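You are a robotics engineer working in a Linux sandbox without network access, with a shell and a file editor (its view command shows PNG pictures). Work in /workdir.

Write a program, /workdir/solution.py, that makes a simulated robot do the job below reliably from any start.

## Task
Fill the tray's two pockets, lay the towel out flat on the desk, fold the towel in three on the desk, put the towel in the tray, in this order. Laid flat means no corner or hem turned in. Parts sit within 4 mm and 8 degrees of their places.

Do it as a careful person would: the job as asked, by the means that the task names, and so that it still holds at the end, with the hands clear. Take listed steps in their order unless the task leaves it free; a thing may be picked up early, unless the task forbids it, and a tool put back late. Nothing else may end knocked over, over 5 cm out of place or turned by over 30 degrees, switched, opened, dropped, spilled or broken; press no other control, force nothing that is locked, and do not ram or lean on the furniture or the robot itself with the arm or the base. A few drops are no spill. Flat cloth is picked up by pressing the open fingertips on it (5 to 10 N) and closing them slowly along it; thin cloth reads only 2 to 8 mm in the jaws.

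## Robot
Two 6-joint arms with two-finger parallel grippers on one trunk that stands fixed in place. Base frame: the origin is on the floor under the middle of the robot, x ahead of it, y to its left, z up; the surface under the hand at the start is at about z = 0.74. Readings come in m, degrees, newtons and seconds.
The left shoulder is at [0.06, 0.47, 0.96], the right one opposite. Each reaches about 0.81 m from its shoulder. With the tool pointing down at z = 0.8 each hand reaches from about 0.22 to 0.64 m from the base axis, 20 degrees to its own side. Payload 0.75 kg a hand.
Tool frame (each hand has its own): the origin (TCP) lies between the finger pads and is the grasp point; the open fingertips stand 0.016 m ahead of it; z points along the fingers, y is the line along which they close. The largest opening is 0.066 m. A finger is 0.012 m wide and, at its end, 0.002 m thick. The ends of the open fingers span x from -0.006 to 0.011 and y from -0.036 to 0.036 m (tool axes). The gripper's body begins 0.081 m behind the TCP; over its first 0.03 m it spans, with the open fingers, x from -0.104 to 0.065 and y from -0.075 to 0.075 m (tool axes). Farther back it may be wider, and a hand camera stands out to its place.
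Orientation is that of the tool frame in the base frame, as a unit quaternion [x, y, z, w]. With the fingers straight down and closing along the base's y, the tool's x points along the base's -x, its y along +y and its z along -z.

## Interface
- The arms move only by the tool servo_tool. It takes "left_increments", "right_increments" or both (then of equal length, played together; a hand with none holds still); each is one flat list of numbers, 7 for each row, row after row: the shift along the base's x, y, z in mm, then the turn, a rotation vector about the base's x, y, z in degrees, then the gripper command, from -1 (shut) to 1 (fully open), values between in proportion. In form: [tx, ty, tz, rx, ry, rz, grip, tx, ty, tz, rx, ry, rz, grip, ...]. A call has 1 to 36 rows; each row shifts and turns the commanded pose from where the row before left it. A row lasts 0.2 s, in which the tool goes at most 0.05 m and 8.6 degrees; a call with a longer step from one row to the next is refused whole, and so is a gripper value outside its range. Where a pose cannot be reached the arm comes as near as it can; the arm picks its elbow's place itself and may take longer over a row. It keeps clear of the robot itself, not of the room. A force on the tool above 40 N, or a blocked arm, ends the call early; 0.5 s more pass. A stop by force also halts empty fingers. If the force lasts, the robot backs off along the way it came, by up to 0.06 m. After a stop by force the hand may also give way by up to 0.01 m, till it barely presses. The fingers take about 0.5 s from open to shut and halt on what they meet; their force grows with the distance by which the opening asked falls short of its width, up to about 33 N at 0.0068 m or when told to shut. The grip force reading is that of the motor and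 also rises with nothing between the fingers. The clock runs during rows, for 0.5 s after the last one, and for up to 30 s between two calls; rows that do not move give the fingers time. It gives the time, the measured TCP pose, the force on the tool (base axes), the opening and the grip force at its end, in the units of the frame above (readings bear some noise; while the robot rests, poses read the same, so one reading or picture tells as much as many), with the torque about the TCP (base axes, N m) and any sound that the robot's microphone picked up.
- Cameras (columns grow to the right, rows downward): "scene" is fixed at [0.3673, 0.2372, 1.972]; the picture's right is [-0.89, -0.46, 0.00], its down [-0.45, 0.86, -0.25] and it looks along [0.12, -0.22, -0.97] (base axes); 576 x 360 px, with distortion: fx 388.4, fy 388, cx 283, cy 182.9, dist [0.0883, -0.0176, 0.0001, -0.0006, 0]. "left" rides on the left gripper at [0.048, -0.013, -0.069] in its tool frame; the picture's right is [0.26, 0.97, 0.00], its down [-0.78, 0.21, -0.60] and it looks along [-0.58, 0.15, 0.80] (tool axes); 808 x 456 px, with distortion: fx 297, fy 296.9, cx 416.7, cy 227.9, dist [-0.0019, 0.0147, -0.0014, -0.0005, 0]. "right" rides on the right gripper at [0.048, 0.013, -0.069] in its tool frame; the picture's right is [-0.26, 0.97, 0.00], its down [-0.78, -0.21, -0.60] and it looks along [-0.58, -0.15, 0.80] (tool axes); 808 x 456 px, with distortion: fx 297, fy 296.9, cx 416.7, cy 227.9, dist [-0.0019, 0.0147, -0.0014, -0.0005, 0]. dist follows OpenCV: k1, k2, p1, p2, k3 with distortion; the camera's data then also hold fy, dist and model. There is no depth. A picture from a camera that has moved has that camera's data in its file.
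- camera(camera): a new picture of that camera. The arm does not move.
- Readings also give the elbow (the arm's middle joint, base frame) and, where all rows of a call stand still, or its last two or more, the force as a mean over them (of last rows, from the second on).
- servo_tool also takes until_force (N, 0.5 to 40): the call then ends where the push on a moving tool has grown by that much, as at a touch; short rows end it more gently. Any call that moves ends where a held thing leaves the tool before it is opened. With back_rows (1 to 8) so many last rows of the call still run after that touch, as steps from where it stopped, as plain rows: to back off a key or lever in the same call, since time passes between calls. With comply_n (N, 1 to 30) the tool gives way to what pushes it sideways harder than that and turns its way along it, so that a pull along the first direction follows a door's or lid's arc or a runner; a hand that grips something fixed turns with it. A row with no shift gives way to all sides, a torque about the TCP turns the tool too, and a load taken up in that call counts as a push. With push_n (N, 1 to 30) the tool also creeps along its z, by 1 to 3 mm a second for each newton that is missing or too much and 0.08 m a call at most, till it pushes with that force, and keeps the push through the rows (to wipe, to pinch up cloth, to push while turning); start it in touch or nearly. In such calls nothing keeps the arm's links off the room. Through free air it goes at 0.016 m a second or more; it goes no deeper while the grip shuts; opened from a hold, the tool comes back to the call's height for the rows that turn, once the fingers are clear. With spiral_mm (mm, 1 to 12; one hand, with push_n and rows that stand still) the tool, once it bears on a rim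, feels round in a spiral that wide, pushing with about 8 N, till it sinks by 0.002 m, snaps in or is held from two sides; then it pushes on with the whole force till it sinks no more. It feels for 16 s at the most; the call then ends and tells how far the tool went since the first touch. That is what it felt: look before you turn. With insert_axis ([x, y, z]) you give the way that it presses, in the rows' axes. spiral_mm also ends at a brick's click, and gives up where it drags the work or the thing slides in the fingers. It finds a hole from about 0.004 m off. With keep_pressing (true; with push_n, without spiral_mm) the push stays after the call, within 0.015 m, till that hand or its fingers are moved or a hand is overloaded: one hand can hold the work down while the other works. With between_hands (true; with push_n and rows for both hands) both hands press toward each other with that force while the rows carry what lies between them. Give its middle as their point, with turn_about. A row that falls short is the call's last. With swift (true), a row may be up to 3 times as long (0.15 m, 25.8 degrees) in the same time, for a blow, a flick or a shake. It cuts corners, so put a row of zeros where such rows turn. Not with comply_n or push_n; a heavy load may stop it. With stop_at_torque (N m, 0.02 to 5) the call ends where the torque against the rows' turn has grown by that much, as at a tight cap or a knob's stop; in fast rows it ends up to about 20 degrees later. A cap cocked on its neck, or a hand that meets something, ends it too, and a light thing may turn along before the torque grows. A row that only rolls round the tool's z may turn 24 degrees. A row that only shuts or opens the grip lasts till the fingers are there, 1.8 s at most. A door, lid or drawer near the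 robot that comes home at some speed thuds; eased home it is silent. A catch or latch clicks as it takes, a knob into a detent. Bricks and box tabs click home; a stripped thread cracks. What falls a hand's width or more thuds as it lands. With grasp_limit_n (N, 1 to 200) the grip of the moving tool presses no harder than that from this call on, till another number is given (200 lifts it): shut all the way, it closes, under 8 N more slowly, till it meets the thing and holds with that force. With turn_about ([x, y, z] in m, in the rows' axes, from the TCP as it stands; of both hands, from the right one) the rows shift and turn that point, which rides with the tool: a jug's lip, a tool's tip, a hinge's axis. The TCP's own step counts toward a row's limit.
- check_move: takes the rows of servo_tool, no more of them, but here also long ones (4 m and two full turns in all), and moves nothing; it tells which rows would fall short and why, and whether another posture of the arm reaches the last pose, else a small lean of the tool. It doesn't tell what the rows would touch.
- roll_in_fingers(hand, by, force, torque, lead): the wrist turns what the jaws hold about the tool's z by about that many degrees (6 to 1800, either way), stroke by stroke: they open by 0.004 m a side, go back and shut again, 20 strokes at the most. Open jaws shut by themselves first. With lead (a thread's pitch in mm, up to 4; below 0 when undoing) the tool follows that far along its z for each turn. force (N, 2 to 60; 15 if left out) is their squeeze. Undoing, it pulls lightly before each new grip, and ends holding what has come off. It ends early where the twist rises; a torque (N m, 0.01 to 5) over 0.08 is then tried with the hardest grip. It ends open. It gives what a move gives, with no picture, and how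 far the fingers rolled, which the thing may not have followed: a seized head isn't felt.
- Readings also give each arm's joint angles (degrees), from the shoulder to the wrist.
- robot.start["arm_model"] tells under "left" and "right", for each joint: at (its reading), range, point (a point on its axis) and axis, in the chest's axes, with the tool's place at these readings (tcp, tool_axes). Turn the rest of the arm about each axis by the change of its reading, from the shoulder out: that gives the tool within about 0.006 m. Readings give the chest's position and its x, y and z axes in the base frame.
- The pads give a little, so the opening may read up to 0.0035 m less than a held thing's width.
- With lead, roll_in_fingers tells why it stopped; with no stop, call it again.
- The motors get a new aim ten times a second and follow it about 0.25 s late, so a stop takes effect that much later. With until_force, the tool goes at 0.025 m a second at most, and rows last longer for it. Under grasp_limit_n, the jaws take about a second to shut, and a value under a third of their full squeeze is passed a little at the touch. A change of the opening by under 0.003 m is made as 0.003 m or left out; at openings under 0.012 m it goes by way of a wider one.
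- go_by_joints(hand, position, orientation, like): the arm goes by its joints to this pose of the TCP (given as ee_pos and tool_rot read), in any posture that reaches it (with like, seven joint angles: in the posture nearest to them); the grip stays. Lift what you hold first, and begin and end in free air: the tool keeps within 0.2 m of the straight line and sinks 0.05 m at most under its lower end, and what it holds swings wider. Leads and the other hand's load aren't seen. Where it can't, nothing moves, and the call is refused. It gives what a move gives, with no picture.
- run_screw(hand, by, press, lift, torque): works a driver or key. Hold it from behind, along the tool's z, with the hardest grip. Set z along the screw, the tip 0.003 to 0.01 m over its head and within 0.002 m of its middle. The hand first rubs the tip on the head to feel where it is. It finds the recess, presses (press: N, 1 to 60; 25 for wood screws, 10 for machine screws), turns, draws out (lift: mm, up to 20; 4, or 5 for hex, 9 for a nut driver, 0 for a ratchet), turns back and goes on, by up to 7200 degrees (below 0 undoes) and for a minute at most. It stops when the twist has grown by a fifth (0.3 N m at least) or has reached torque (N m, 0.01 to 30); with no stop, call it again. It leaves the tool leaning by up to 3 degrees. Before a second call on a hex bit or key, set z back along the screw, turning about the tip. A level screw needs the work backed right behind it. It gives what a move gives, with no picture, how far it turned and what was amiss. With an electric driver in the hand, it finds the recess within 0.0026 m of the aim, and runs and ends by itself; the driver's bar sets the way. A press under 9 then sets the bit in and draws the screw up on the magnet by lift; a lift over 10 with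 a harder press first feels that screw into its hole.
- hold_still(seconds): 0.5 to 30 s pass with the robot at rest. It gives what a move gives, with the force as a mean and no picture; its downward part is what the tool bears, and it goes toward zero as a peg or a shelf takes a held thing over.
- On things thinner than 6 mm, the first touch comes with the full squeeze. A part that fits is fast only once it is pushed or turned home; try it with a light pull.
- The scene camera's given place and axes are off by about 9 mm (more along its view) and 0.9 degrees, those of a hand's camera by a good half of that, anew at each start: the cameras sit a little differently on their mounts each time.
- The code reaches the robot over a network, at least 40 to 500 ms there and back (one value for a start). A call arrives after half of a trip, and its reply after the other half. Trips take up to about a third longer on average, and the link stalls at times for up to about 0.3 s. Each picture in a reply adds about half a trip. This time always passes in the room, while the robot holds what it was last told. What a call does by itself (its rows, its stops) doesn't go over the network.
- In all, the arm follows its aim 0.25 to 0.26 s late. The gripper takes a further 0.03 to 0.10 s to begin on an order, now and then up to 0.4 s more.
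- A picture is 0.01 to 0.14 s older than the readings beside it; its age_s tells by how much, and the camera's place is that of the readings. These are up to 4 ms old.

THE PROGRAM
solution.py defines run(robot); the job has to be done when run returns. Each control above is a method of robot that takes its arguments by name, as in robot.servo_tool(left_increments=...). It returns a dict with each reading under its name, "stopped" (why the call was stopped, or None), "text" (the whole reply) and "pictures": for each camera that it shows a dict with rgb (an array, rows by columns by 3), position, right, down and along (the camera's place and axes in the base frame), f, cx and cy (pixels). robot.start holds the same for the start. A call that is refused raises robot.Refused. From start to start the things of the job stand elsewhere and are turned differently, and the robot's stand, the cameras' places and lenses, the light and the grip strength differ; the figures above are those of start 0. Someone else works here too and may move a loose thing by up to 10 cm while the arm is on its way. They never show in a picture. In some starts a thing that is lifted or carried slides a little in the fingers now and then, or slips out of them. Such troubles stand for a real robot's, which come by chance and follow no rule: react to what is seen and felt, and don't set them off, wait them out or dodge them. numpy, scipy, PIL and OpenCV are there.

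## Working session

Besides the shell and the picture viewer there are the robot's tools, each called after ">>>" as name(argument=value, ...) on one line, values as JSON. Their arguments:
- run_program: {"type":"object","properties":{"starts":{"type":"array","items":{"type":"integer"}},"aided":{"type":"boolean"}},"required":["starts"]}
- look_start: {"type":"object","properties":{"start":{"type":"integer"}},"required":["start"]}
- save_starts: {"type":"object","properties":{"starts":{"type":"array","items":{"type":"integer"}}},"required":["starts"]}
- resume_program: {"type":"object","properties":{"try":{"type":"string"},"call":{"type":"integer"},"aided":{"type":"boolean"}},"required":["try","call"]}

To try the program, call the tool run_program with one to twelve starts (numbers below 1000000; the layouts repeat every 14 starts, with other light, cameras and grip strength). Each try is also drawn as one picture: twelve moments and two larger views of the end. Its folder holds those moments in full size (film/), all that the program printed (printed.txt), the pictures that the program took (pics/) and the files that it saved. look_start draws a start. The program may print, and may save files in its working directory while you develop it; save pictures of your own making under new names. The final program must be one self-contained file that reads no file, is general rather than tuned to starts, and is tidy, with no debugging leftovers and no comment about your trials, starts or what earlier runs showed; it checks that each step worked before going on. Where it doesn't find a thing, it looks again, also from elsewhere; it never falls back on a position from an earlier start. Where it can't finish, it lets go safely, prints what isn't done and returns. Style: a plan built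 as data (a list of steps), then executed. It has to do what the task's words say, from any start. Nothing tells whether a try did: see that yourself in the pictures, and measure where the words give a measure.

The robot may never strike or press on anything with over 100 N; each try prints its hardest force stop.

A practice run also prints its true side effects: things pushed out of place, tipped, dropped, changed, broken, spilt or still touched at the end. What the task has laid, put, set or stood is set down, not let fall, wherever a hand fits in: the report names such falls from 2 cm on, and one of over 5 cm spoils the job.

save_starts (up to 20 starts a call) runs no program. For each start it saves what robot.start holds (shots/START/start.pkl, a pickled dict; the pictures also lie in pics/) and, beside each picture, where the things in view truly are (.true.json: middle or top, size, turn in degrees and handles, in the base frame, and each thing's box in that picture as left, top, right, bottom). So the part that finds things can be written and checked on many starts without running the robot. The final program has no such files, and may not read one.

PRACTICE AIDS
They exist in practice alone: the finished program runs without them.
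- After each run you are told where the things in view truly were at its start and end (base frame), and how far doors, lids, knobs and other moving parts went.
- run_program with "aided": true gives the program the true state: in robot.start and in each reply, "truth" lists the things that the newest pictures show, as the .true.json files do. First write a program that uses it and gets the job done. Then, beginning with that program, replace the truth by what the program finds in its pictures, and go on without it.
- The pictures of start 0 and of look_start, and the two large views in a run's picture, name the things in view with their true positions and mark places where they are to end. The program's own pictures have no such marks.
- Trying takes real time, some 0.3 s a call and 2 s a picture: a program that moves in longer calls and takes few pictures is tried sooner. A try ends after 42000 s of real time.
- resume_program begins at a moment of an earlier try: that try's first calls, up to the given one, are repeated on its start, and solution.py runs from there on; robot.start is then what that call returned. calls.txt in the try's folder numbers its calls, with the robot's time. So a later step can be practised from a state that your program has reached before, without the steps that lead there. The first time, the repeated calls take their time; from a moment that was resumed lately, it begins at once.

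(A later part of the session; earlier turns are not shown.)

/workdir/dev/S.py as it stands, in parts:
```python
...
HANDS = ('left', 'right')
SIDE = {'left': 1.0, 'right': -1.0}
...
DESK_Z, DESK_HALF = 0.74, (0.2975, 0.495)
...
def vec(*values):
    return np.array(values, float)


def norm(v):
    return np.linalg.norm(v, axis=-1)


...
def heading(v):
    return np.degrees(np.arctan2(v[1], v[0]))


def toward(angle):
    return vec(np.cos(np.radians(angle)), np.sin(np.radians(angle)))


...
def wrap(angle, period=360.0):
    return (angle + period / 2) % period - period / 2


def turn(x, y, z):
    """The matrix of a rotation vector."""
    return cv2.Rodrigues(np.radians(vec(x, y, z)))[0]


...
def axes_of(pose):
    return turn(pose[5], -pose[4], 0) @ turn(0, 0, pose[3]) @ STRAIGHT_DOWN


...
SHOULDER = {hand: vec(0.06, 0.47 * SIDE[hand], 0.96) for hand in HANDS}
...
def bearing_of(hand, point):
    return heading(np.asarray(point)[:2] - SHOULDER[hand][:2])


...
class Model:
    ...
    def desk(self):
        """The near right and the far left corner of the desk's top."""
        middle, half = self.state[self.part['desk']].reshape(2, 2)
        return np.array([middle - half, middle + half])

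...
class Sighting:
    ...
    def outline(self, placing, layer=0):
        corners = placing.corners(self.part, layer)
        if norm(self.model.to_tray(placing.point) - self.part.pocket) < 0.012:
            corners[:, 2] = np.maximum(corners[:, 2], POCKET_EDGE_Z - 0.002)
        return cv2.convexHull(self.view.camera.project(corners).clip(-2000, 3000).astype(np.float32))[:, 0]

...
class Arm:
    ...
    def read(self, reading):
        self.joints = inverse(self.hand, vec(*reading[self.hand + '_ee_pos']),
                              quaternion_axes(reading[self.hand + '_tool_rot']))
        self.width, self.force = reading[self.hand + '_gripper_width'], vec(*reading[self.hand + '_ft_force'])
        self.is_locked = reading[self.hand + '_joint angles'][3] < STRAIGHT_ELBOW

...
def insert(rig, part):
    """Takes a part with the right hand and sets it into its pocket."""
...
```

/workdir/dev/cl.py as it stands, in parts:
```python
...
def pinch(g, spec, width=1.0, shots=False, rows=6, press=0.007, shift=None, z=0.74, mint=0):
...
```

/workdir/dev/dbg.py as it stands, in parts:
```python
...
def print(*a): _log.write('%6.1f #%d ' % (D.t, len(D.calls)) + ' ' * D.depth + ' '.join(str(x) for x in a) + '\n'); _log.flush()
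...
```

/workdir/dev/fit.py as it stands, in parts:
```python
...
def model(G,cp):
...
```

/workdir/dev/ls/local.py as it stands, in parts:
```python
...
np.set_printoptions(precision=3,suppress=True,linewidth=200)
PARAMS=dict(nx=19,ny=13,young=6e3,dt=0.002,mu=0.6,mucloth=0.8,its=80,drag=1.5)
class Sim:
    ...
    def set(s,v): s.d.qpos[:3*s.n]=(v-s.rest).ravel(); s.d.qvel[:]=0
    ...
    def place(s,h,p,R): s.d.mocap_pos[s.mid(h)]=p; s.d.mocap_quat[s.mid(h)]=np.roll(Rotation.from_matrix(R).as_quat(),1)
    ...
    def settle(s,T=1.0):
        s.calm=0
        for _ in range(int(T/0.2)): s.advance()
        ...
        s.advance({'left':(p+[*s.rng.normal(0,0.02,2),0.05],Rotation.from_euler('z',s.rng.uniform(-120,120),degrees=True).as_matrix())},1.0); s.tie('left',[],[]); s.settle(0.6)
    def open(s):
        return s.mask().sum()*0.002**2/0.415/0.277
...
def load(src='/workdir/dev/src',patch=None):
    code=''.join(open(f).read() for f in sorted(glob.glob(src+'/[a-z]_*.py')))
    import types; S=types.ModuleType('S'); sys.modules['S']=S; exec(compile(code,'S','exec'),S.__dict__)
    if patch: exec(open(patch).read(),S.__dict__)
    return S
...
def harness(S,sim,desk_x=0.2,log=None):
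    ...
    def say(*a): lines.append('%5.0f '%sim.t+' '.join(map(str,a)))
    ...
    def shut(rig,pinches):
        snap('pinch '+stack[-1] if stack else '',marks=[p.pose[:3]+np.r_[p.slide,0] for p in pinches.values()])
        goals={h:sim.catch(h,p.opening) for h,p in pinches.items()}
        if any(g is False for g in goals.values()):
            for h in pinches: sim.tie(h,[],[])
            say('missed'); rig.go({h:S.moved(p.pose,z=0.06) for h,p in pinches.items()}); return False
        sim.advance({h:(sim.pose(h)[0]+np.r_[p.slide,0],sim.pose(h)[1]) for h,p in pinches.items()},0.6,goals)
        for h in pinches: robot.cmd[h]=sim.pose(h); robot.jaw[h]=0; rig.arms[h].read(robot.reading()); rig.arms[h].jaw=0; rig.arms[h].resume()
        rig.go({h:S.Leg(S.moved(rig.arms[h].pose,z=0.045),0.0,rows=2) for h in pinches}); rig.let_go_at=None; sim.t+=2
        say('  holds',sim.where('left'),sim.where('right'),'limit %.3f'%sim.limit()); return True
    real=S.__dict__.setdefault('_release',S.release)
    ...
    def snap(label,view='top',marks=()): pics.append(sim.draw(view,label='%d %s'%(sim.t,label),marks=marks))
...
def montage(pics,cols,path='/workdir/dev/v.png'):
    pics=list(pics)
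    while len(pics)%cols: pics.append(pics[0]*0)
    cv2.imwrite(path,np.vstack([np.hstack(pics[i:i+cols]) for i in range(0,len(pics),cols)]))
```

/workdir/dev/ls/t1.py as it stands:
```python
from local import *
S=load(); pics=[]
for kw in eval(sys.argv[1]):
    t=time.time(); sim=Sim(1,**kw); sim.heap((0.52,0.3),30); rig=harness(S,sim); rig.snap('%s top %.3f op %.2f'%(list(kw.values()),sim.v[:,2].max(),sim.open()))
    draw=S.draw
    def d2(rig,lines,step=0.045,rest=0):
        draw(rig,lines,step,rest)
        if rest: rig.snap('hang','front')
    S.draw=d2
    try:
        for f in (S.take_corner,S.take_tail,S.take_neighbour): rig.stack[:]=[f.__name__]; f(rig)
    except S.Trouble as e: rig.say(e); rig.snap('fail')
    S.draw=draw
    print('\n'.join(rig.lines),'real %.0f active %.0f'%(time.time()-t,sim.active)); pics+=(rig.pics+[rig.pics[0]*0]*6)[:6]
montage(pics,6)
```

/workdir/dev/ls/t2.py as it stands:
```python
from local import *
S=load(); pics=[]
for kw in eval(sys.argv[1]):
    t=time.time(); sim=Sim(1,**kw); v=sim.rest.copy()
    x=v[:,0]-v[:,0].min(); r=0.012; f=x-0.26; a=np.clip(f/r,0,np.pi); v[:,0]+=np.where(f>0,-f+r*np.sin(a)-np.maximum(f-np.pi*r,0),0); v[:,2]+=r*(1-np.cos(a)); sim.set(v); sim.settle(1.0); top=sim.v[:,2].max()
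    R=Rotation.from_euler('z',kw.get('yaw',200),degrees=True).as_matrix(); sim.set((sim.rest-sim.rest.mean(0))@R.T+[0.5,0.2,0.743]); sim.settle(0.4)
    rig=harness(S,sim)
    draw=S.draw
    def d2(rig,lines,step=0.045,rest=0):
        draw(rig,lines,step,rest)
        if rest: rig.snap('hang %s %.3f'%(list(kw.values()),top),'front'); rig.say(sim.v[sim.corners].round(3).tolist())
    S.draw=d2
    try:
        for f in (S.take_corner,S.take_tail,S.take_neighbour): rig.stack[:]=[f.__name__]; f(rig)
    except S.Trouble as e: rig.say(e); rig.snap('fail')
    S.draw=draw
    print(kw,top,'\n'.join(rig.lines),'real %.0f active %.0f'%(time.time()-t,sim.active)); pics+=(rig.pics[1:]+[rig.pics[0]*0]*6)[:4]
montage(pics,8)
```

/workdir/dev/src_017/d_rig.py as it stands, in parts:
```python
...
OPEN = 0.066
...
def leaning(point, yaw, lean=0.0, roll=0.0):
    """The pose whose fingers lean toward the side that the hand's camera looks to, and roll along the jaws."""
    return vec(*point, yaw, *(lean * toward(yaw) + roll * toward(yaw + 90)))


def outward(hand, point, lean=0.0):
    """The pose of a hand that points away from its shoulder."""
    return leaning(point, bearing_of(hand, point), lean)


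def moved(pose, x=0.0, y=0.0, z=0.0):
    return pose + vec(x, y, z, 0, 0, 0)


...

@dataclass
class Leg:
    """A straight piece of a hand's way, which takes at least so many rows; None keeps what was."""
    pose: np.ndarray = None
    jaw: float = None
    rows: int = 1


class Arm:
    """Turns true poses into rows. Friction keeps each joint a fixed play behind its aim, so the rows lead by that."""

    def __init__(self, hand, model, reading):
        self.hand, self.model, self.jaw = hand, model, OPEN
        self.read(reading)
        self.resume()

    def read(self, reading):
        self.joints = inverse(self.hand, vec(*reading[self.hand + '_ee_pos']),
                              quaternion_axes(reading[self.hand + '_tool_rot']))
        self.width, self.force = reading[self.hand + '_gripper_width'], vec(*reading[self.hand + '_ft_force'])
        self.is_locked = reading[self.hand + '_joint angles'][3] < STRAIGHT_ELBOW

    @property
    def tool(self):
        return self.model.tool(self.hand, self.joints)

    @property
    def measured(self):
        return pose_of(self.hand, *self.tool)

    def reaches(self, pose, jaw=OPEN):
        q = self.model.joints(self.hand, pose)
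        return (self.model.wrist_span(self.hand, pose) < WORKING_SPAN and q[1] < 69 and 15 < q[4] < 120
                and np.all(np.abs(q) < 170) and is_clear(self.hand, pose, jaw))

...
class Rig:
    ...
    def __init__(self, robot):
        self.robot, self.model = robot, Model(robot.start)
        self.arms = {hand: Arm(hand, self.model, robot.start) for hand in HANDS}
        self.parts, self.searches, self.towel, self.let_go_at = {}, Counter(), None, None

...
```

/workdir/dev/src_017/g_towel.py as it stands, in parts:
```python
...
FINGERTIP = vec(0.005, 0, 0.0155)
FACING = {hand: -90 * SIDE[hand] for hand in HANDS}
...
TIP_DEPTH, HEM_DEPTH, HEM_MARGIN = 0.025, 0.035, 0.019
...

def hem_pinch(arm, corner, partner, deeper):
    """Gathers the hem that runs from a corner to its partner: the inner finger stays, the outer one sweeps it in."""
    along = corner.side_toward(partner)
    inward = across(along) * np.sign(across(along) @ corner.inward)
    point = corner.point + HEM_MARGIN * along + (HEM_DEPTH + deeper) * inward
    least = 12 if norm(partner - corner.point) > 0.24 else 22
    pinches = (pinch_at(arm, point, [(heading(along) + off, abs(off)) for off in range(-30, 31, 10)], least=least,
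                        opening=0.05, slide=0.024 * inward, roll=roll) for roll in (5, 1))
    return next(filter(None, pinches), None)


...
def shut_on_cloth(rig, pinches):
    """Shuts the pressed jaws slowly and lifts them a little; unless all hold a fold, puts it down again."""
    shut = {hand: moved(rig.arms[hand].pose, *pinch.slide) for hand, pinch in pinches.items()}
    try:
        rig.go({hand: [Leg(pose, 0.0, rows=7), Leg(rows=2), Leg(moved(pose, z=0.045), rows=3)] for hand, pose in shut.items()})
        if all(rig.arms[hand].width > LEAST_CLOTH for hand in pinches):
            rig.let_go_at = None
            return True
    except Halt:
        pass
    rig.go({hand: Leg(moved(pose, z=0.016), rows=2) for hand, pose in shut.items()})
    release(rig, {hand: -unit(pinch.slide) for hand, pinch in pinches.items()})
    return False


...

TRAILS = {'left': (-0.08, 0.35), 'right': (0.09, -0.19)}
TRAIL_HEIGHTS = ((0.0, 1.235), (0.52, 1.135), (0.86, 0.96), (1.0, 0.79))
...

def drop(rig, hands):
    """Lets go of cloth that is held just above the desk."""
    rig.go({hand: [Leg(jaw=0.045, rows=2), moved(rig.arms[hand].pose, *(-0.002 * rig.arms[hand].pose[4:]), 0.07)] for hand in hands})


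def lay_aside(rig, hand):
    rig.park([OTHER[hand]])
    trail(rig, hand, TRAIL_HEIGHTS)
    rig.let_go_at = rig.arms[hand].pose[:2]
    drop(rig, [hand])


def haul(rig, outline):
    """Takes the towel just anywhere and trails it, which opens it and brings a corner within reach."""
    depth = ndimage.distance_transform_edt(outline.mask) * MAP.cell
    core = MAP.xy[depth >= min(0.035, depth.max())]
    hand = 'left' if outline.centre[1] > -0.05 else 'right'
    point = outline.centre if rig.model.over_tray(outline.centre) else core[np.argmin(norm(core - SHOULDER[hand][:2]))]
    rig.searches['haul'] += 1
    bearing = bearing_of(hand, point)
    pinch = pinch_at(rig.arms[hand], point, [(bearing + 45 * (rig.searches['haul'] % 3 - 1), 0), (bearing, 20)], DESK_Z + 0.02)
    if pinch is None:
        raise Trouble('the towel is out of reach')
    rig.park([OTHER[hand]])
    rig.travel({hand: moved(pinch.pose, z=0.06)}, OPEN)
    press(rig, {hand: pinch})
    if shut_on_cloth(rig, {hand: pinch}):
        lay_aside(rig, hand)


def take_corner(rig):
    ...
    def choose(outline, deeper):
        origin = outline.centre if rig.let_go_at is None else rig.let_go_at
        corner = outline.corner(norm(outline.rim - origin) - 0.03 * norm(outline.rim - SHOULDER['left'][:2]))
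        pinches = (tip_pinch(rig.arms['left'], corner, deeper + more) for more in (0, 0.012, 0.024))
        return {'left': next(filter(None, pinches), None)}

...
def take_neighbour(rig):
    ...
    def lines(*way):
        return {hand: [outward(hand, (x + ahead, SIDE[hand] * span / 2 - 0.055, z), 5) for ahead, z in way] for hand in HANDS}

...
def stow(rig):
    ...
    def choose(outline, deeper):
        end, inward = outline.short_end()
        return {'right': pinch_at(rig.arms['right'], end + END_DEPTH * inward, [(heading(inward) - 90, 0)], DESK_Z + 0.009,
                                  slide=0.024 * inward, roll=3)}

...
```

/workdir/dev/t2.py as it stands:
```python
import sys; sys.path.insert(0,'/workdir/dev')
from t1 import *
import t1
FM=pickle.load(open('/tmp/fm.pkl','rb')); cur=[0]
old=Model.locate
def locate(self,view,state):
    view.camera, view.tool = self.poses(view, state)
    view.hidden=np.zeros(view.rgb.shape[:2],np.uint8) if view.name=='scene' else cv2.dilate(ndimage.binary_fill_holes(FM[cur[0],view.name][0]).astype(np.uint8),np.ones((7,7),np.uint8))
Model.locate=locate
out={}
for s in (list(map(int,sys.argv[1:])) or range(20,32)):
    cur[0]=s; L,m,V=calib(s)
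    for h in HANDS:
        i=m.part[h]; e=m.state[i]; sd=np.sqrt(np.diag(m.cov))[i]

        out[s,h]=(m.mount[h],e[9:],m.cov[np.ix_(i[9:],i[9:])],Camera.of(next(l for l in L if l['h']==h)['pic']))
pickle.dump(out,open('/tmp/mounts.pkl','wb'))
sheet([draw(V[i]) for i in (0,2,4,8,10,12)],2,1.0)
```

View /workdir/dev/v.png

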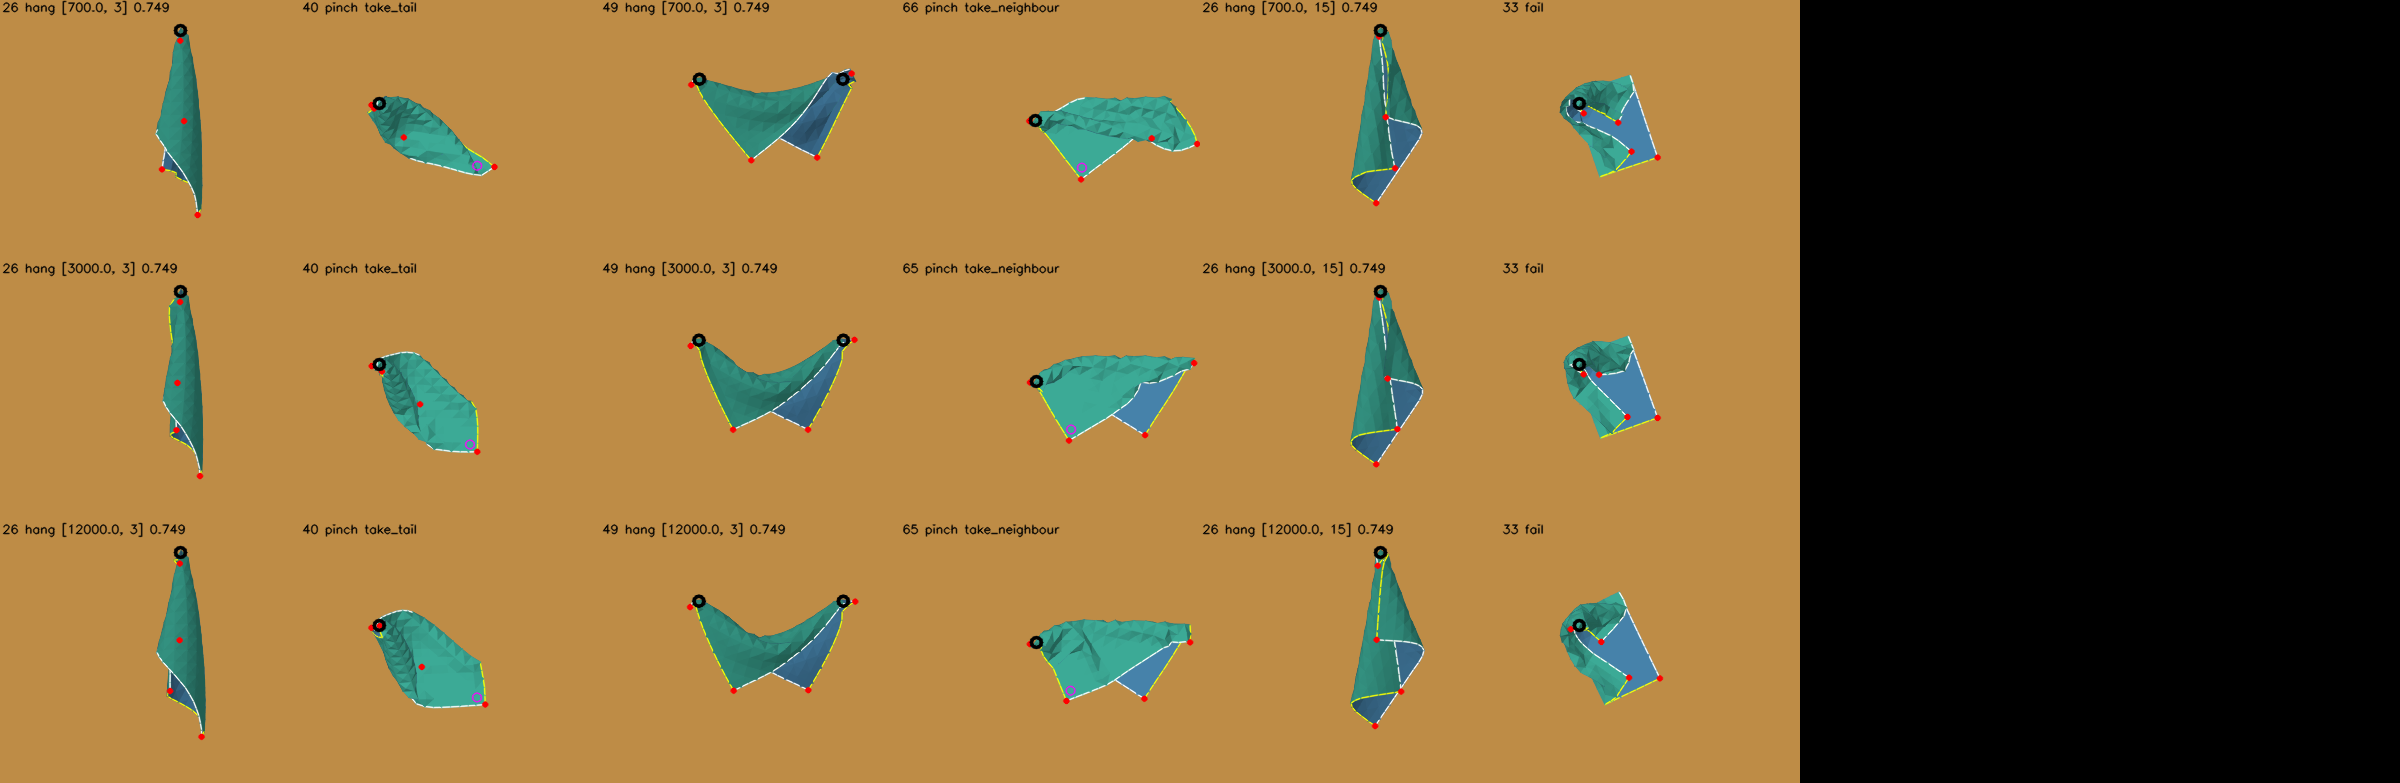

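```bash
cd /workdir/dev/ls; timeout 550 python3 t2.py "[dict(young=y,shear=k,mucloth=m) for y in (4e4,1.2e5,3e5) for k,m in ((2,1.2),(5,1.2))]" | cut -c1-150
```

```text
{'young': 40000.0, 'shear': 2, 'mucloth': 1.2} 0.7499120205038812    17   holds (3, 23, 46) None limit 9.000
   26 [[0.268, 0.001, 0.92], [0.254, -0.133, 0.776], [0.333, -0.064, 1.048], [0.281, -0.075, 1.247]]
   44   holds (3, 23, 46) (1, 0, 69) limit 0.412
   49 [[0.273, -0.165, 0.922], [0.257, -0.258, 1.15], [0.293, 0.021, 0.922], [0.262, 0.169, 1.135]]
   70   holds (3, 23, 46) (2, 23, 51) limit 0.212 real 21 active 26
{'young': 40000.0, 'shear': 5, 'mucloth': 1.2} 0.7495112168759975    17   holds (3, 23, 46) None limit 9.000
   26 [[0.292, -0.005, 0.917], [0.239, -0.143, 0.799], [0.336, -0.054, 1.049], [0.288, -0.078, 1.254]]
   44   holds (3, 23, 46) (1, 23, 46) limit 0.429
   49 [[0.248, -0.154, 0.912], [0.243, -0.249, 1.133], [0.286, 0.044, 0.912], [0.275, 0.163, 1.134]]
   70   holds (3, 23, 46) (2, 23, 51) limit 0.235 real 23 active 25
{'young': 120000.0, 'shear': 2, 'mucloth': 1.2} 0.7542224012457658    17   holds (3, 23, 46) None limit 9.000
   26 [[0.367, 0.018, 0.937], [0.242, -0.137, 0.778], [0.326, -0.022, 1.055], [0.275, -0.073, 1.245]]
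   45   holds (3, 23, 46) (1, 23, 46) limit 0.429
   50 [[0.266, -0.164, 0.938], [0.251, -0.27, 1.138], [0.266, 0.034, 0.915], [0.254, 0.167, 1.137]]
   70   holds (3, 23, 46) (2, 23, 46) limit 0.212 real 14 active 25
{'young': 120000.0, 'shear': 5, 'mucloth': 1.2} 0.7507186021789626    17   holds (3, 23, 46) None limit 9.000
   26 [[0.381, -0.002, 0.934], [0.226, -0.148, 0.803], [0.322, -0.009, 1.057], [0.275, -0.073, 1.245]]
   44   holds (3, 23, 46) (1, 23, 46) limit 0.429
   49 [[0.251, -0.151, 0.915], [0.244, -0.271, 1.138], [0.232, 0.04, 0.917], [0.256, 0.168, 1.137]]
   70   holds (3, 23, 46) (2, 23, 51) limit 0.235 real 14 active 27
{'young': 300000.0, 'shear': 2, 'mucloth': 1.2} 0.7719446925925656    17   holds (3, 23, 46) None limit 9.000
   26 [[0.436, -0.059, 0.949], [0.246, -0.13, 0.783], [0.232, 0.055, 1.08], [0.273, -0.072, 1.244]]
   44   holds (3, 23, 46) (1, 23, 46) limit 0.429
   49 [[0.204, -0.134, 0.942], [0.244, -0.274, 1.138], [0.268, 0.03, 0.917], [0.253, 0.168, 1.138]]
   58 the towel offers no hold where one is needed real 16 active 26
{'young': 300000.0, 'shear': 5, 'mucloth': 1.2} 0.7658967218271874    17   holds (3, 23, 46) None limit 9.000
   26 [[0.447, -0.071, 0.952], [0.235, -0.137, 0.805], [0.223, 0.065, 1.087], [0.273, -0.072, 1.244]]
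   44   holds (3, 23, 46) (1, 23, 46) limit 0.429
   49 [[0.267, -0.145, 0.919], [0.245, -0.272, 1.138], [0.175, 0.041, 0.932], [0.255, 0.169, 1.137]]
   65 the towel offers no hold where one is needed real 18 active 33
```

View /workdir/dev/v.png

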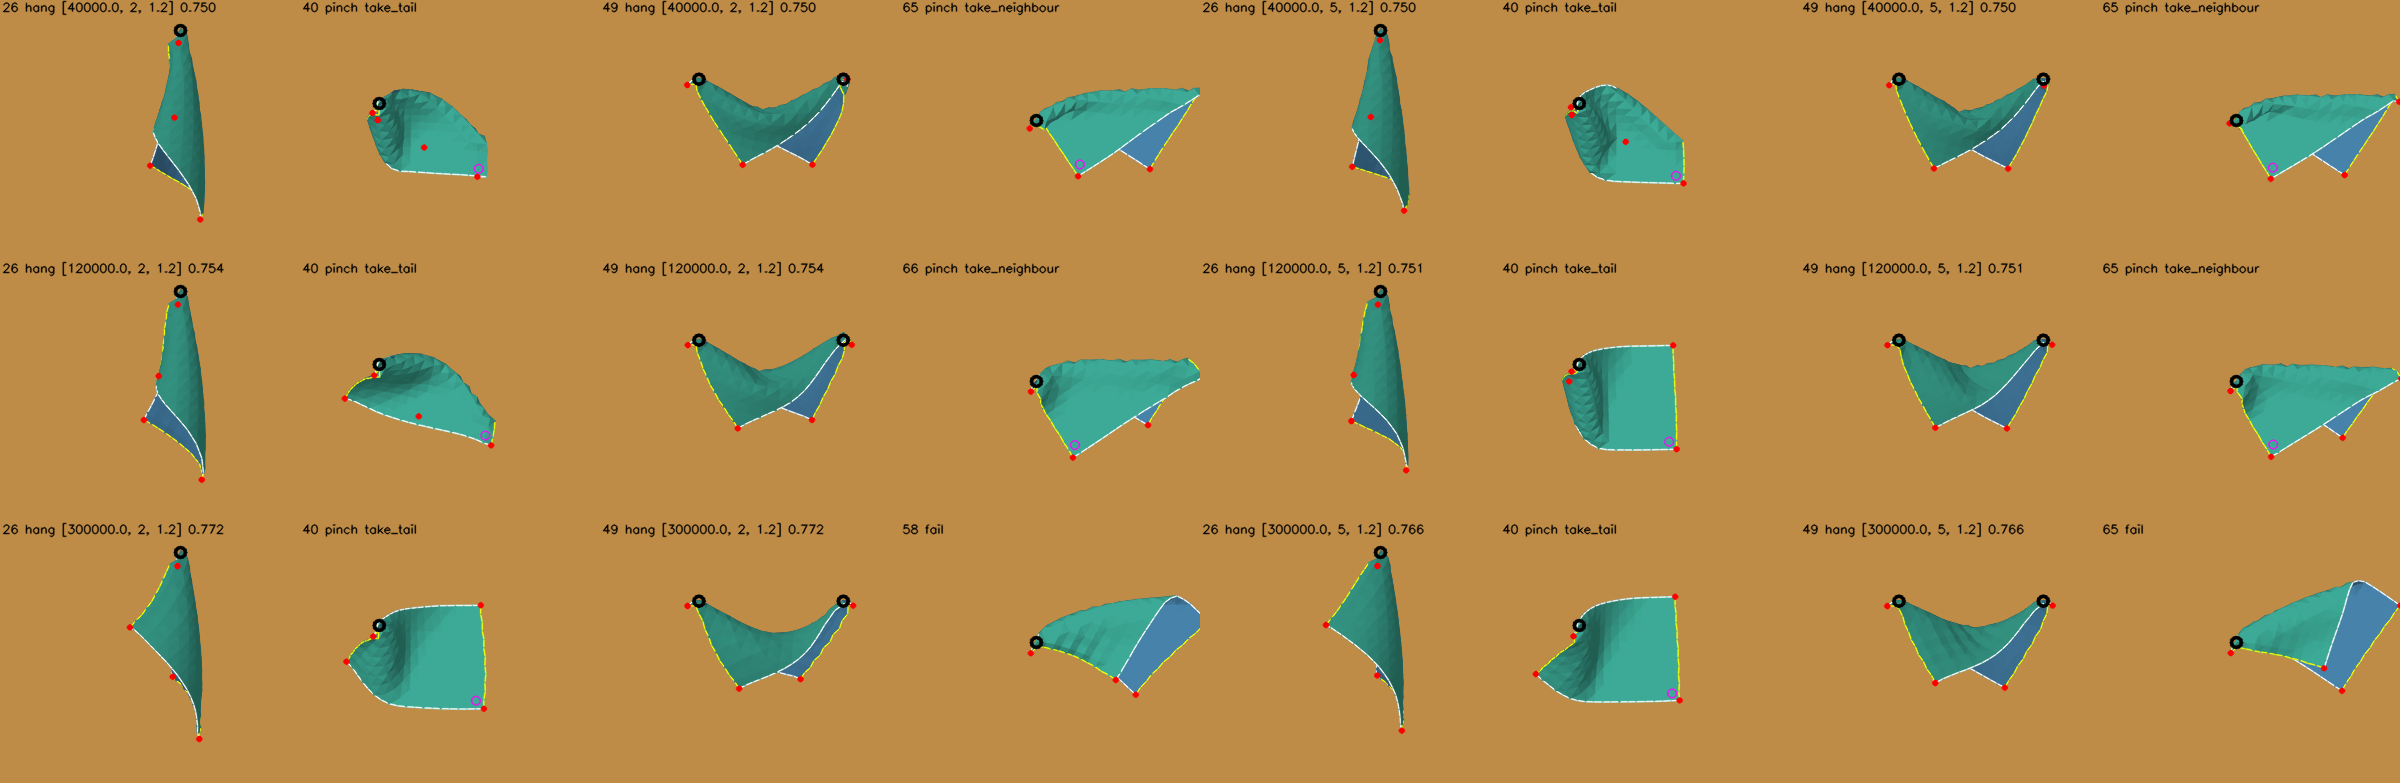

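```bash
cd /workdir/dev/ls; python3 - <<'E'
s=open('local.py').read()
s=s.replace("PARAMS=dict(nx=19,ny=13,young=6e3,dt=0.002,mu=0.6,mucloth=0.8,its=80,drag=1.5)","PARAMS=dict(nx=19,ny=13,young=8e3,shear=3,dt=0.002,mu=0.6,mucloth=1.0,its=80,drag=1.5)")
s=s.replace("    def open(s):","""    def rosette(s,at,yaw):
        "gathered toward a point with a swirl; the corner that stands out most then points along yaw"
        v=s.rest.copy(); sx,sy=s.rng.choice([-1,1],2); c=v.mean(0)+[sx*s.rng.uniform(0.02,0.05),sy*s.rng.uniform(0.01,0.03),0]
        v[:,2]+=0.004+0.004*np.sin(60*v[:,0]+s.rng.uniform(0,6))*np.sin(70*v[:,1]+s.rng.uniform(0,6)); s.set(v); sw=s.rng.choice([-1,1])*s.rng.uniform(0.2,0.6)
        r0=np.linalg.norm((v-c)[:,:2],axis=1); w=0.05/s.n
        for k in range(700):
            d=(s.v-c)[:,:2]; r=np.linalg.norm(d,axis=1)[:,None]+1e-4; f=np.zeros((s.n,3)); g=np.clip((r-0.42*r0[:,None]*(1+(r0[:,None]/0.3)**4*0.4))/0.02,0,1)
            f[:,:2]=w*14*g*(-d/r+sw*d[:,::-1]*[-1,1]/r); f-=w*25*s.d.qvel.reshape(-1,3); s.d.qfrc_applied[:]=f.ravel(); mujoco.mj_step(s.m,s.d)
        s.d.qfrc_applied[:]=0; s.settle(0.8); v=s.v; m=v.mean(0)*[1,1,0]; a=v[s.corners]-m; a=a[np.argmax(np.linalg.norm(a[:,:2],axis=1))]
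        s.set((v-m)@Rotation.from_euler('z',np.radians(yaw)-np.arctan2(a[1],a[0])).as_matrix().T+[*at,0]); s.settle(0.4)
    def open(s):""")
open('local.py','w').write(s)
E
cat > t3.py <<'E'
from local import *
S=load(patch=sys.argv[2] if len(sys.argv)>2 else None); pics=[]
for seed in eval(sys.argv[1]):
    t=time.time(); sim=Sim(seed); sim.rosette((0.54,0.31),-10-seed*17%50)
    rig=harness(S,sim); top=sim.v[:,2].max(); op=sim.open()
    draw=S.draw
    def d2(rig,lines,step=0.045,rest=0):
        draw(rig,lines,step,rest)
        if rest and len(lines)>1: rig.snap('hang','front')
    S.draw=d2
    try:
        for f in (S.take_corner,S.take_tail,S.take_neighbour): rig.stack[:]=[f.__name__]; f(rig)
    except S.Trouble as e: rig.say(e); rig.snap('fail')
    S.draw=draw
    print(seed,'top %.3f open %.2f'%(top,op),' |'.join(rig.lines),'real %.0f'%(time.time()-t)); pics+=(rig.pics+[rig.pics[0]*0]*6)[:4]
montage(pics,8)
E
timeout 550 python3 t3.py "range(8)"
```

```text
0 top 0.765 open 0.87    17   holds (3, 23, 46) None limit 9.000 |   46   holds (3, 23, 46) (1, 23, 46) limit 0.429 |   60 the towel offers no hold where one is needed real 31
1 top 0.774 open 0.71    21   holds (0, 46, 51) None limit 9.000 |   51   holds (2, 23, 46) None limit 9.000 |   80   holds (2, 23, 46) (0, 23, 46) limit 0.429 |   95 the towel offers no hold where one is needed real 42
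2 top 0.788 open 0.69    18   holds (2, 23, 46) None limit 9.000 |   48   holds (2, 23, 46) (0, 23, 46) limit 0.429 |   62 the towel offers no hold where one is needed real 30
3 top 0.772 open 0.71    16   holds (3, 23, 46) None limit 9.000 |   45   holds (3, 23, 46) (1, 23, 46) limit 0.429 |   59 the towel offers no hold where one is needed real 27
4 top 0.801 open 0.64    16   holds (1, 23, 46) None limit 9.000 |   43   holds (1, 23, 46) (3, 32, 46) limit 0.433 |   58 the towel offers no hold where one is needed real 25
5 top 0.777 open 0.74    21   holds (2, 32, 51) None limit 9.000 |   50   holds (0, 23, 161) None limit 9.000 |   67 the towel offers no hold where one is needed real 37
6 top 0.769 open 0.80    17   holds (1, 23, 46) None limit 9.000 |   46   holds (1, 23, 46) (3, 0, 69) limit 0.412 |   71   holds (1, 23, 46) (0, 23, 46) limit 0.235 real 26
7 top 0.766 open 0.89    17   holds (2, 23, 46) None limit 9.000 |   46   holds (2, 23, 46) (0, 23, 46) limit 0.429 |   60 the towel offers no hold where one is needed real 24
```

View /workdir/dev/v.png

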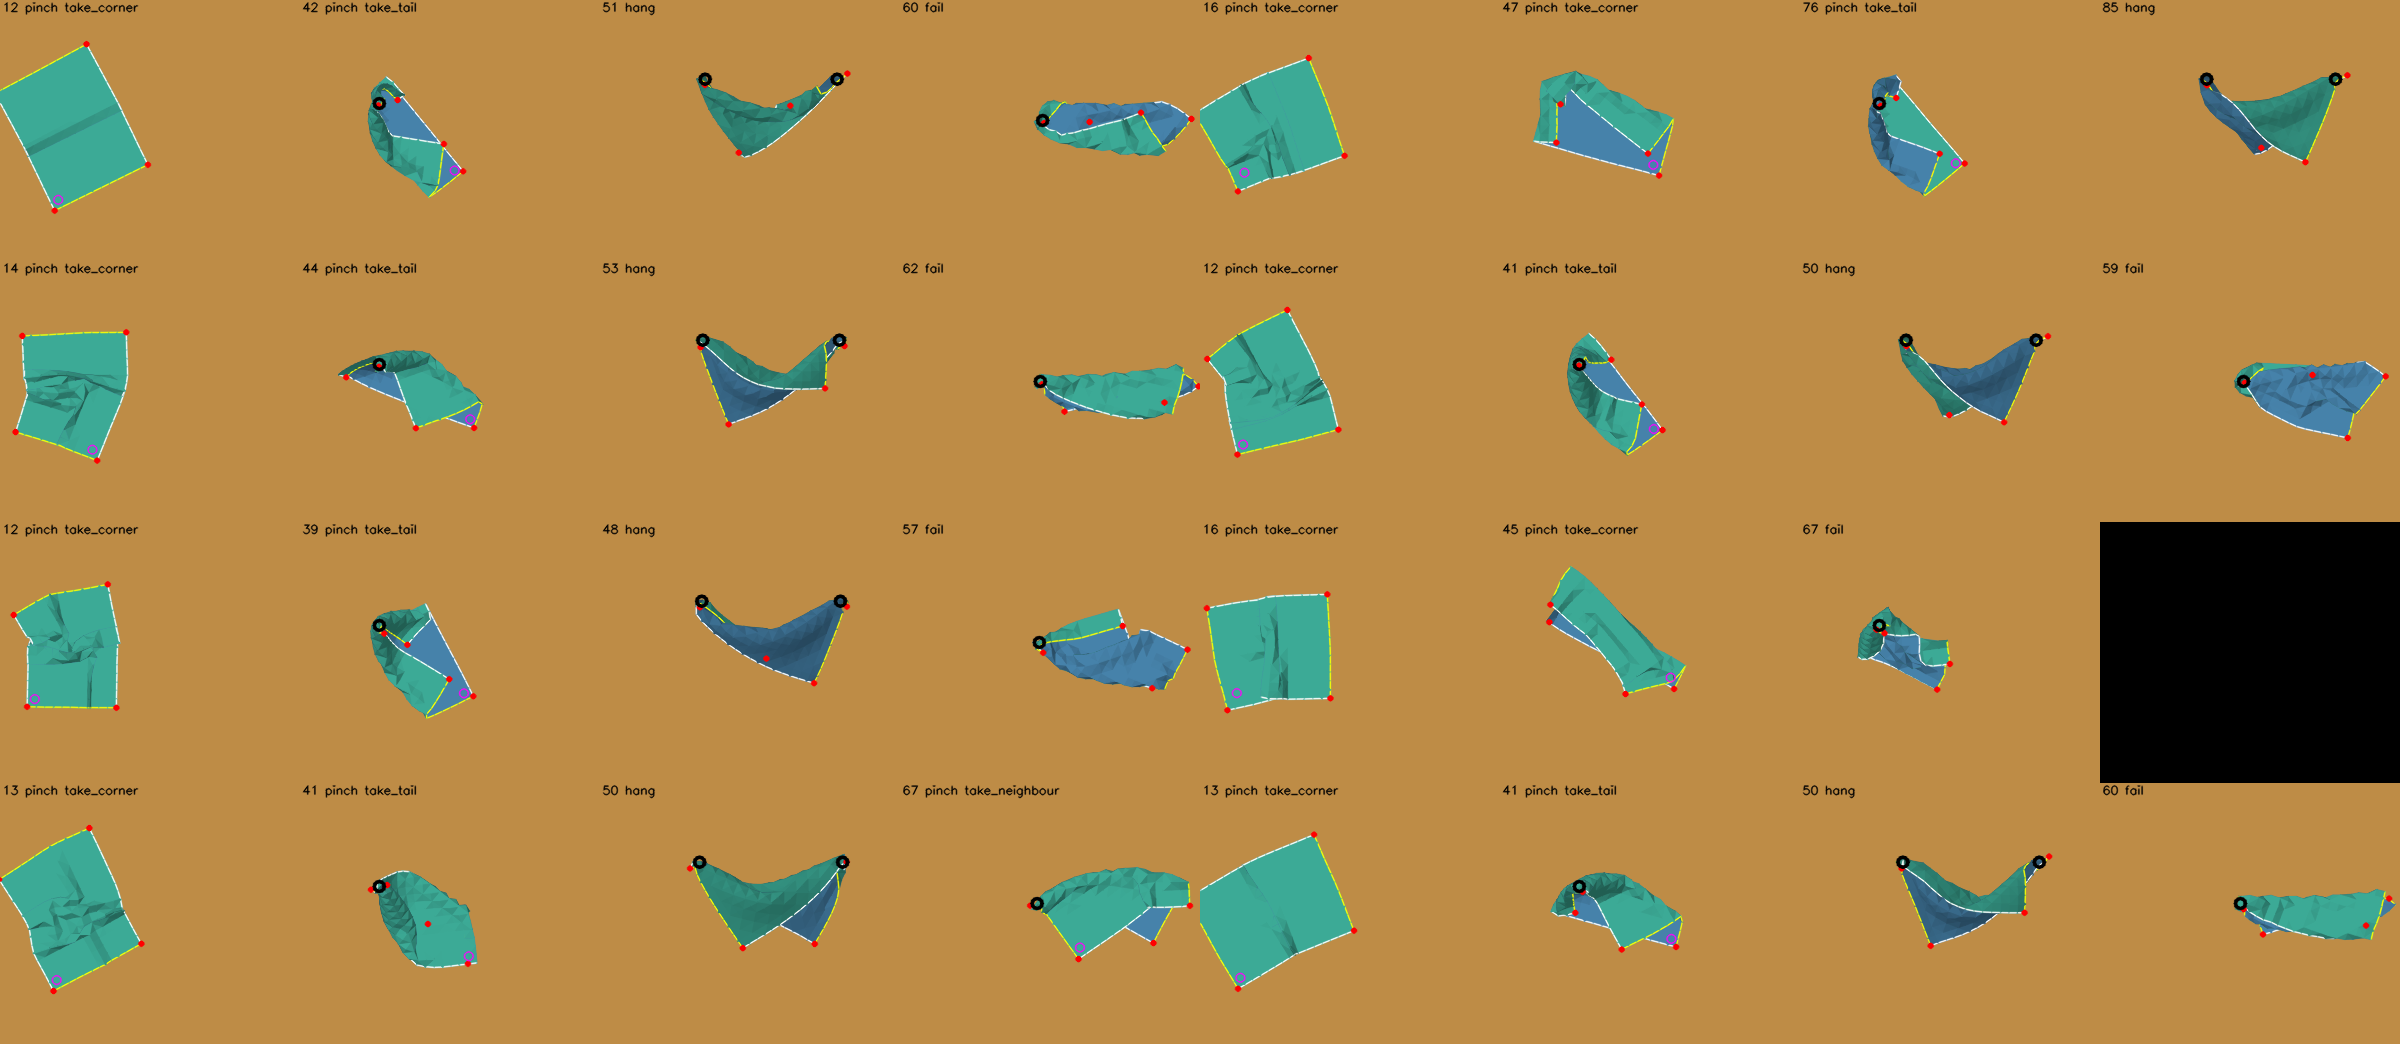

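```bash
cd /workdir && python3 - <<'E'
import sys; sys.path.insert(0,'dev'); from sub import sub
sub('g_towel.py',[
(('@dataclass\nclass Pinch','def hem_pinch'),'''@dataclass
class Pinch:
    """The open jaws press down in a pose and shut while the hand slides, so that one finger can stay in place."""
    pose: np.ndarray
    opening: float
    slide: np.ndarray
    skew: float


def pinch_at(arm, point, yaw, leeway, z=DESK_Z + 0.0005, least=0, opening=OPEN, slide=(0.0, 0.0), roll=0.0):
    """The pinch that shuts on a point with the least lean and the least skew from a yaw; None if out of reach."""
    bearing = bearing_of(arm.hand, point)
    choices = [(abs(skew) / 2 + abs(lean), skew, lean) for skew in range(-leeway, leeway + 1, 5) for lean in range(-32, 33, 2)
               if abs(wrap(yaw - skew - bearing)) < 158 and (lean >= least or not least)]
    for _, skew, lean in sorted(choices):
        taken = bearing + wrap(yaw - skew - bearing)
        pose = leaning((*(point - slide), z), taken, lean, roll * np.sign(np.dot(slide, toward(taken + 90))))
        pose[:3] -= axes_of(pose) @ FINGERTIP
        if arm.reaches(moved(pose, z=0.002), opening) and arm.reaches(moved(pose, *slide, 0.04), 0):
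            return Pinch(pose, opening, vec(*slide), skew)
    return None


def tip_pinch(arm, corner, deeper=0.0):
    """Gathers a tip from both sides, with the cloth running ahead of the hand; a narrow tip farther in."""
    depth = TIP_DEPTH + deeper + 0.02 * (corner.angle < 45)
    return pinch_at(arm, corner.point + depth * corner.inward, heading(corner.inward), 45)


'''),
('''    pinches = (pinch_at(arm, point, [(heading(along) + off, abs(off)) for off in range(-30, 31, 10)], least=least,
                        opening=0.05, slide=0.024 * inward, roll=roll) for roll in (5, 1))''',
'''    pinches = (pinch_at(arm, point, heading(along), 30, least=least, opening=0.05, slide=0.024 * inward, roll=roll)
               for roll in (5, 1))'''),
('''            rig.let_go_at = None
            return True''','''            return True'''),
('''    shut = {hand: moved(rig.arms[hand].pose, *pinch.slide) for hand, pinch in pinches.items()}
''','''    shut = {hand: moved(rig.arms[hand].pose, *pinch.slide) for hand, pinch in pinches.items()}
    rig.skews.update({hand: pinch.skew for hand, pinch in pinches.items()})
'''),
(("TRAILS = {","def drop("),'''TRAILS = {'left': (-0.11, 0.24), 'right': (0.11, -0.1)}
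TRAIL_HEIGHTS = ((0.0, 1.235), (0.52, 1.135), (0.86, 0.96), (1.0, 0.79))
SLACK_DIAGONAL, SLACK_WIDTH = 0.385, 0.225
TWIST = 0


def hanging_x(rig):
    """How near to the robot the towel can hang and still be over the desk."""
    return max(rig.model.desk[0, 0] + 0.03, 0.25)


def trail_line(rig, hand):
    return vec(hanging_x(rig) + 0.02, TRAILS[hand][0]), vec(0.68, TRAILS[hand][1])


def holding(rig, hand, point, course):
    """The pose in which the held cloth runs from the fingers along a course, as far as the wrist can turn."""
    bearing = bearing_of(hand, point)
    return leaning(point, bearing + np.clip(wrap(course - bearing) - rig.skews[hand], -150, 150))


def trail(rig, hand, heights):
    """Hangs the towel from one hand and lands it on a slant, back upward, so that its lowest corner is dragged out behind."""
    top, end = trail_line(rig, hand)
    start = rig.arms[hand].pose
    rise = [(*(start[:2] + share * (top - start[:2])), max(z, start[2])) for share, z in ((0.3, 1.1), (0.7, 1.28), (1.0, 1.28))]
    landing = [(*(top + share * (end - top)), z) for share, z in heights]
    draw(rig, {hand: [holding(rig, hand, point, heading(top - end) + TWIST) for point in rise]}, rest=4)
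    draw(rig, {hand: [holding(rig, hand, point, heading(top - end) + TWIST) for point in landing]})


'''),
("""    rig.let_go_at = rig.arms[hand].pose[:2]
""",""),
("[(bearing + 45 * (rig.searches['haul'] % 3 - 1), 0), (bearing, 20)], DESK_Z + 0.02)","bearing + 45 * (rig.searches['haul'] % 3 - 1), 45, DESK_Z + 0.02)"),
("""        origin = outline.centre if rig.let_go_at is None else rig.let_go_at
        corner = outline.corner(norm(outline.rim - origin) - 0.03 * norm(outline.rim - SHOULDER['left'][:2]))
""","""        corner = outline.corner(norm(outline.rim - outline.centre))
"""),
("""[outward(hand, (x + ahead, SIDE[hand] * span / 2 - 0.055, z), 5) for ahead, z in way] for hand in HANDS}""",
"""[holding(rig, hand, (x + ahead, SIDE[hand] * span / 2 - 0.055, z), FACING[hand]) for ahead, z in way]
                for hand in HANDS}"""),
("[(heading(inward) - 90, 0)], DESK_Z + 0.009,","heading(inward) - 90, 0, DESK_Z + 0.009,"),
])
sub('d_rig.py',[("self.parts, self.searches, self.towel, self.let_go_at = {}, Counter(), None, None","self.parts, self.searches, self.skews, self.towel = {}, Counter(), Counter(), None")])
s=open('dev/ls/local.py').read()
s=s.replace("rig.let_go_at=None; sim.t+=2","rig.skews.update({h:p.skew-rig.skews[h] for h,p in pinches.items()}); sim.t+=2")
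s=s.replace("f[:,:2]=w*14*g","f[:,:2]=w*40*g").replace("f-=w*25*s.d.qvel","f-=w*100*s.d.qvel")
open('dev/ls/local.py','w').write(s)
sub('d_rig.py',[("{}, Counter(), Counter(), None","{}, Counter(), dict.fromkeys(HANDS, 0), None")])
s=open('dev/ls/local.py').read().replace("p.skew-rig.skews[h]","p.skew"); open('dev/ls/local.py','w').write(s)
E
cd dev/ls; timeout 550 python3 t3.py "range(8)"
```

```text
0 top 0.766 open 0.86    17   holds (0, 32, 51) None limit 9.000 |   44   holds (0, 32, 51) (2, 46, 72) limit 0.382 |   59 the towel offers no hold where one is needed real 20
1 top 0.788 open 0.77    16   holds (3, 23, 46) None limit 9.000 |   45   holds (3, 23, 46) (1, 0, 69) limit 0.412 |   72   holds (3, 23, 46) (2, 23, 46) limit 0.212 real 22
2 top 0.774 open 0.80    16   holds (0, 23, 46) None limit 9.000 |   45   holds (0, 23, 46) (2, 0, 69) limit 0.415 |   72   holds (0, 23, 46) (1, 23, 277) limit 0.172 real 30
3 top 0.791 open 0.68    16   holds (1, 23, 46) None limit 9.000 |   45   holds (1, 23, 46) (3, 23, 46) limit 0.433 |   61 the towel offers no hold where one is needed real 20
4 top 0.803 open 0.60    21   holds (3, 23, 46) None limit 9.000 |   55   holds (3, 23, 46) (1, 0, 69) limit 0.412 |   83   holds (3, 23, 46) (2, 32, 51) limit 0.235 real 34
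5 top 0.788 open 0.66    21   holds (3, 23, 46) None limit 9.000 |   55   holds (3, 23, 46) (1, 23, 46) limit 0.429 |   81   holds (3, 23, 46) (2, 0, 117) limit 0.122 real 31
6 top 0.783 open 0.76    17   holds (3, 23, 46) None limit 9.000 |   49   holds (3, 23, 46) (1, 0, 69) limit 0.412 |   77   holds (3, 23, 46) (2, 23, 46) limit 0.212 real 27
7 top 0.786 open 0.74    21   holds (3, 32, 51) None limit 9.000 |   56   holds (3, 32, 51) (1, 23, 46) limit 0.415 |   71 the towel offers no hold where one is needed real 21
```

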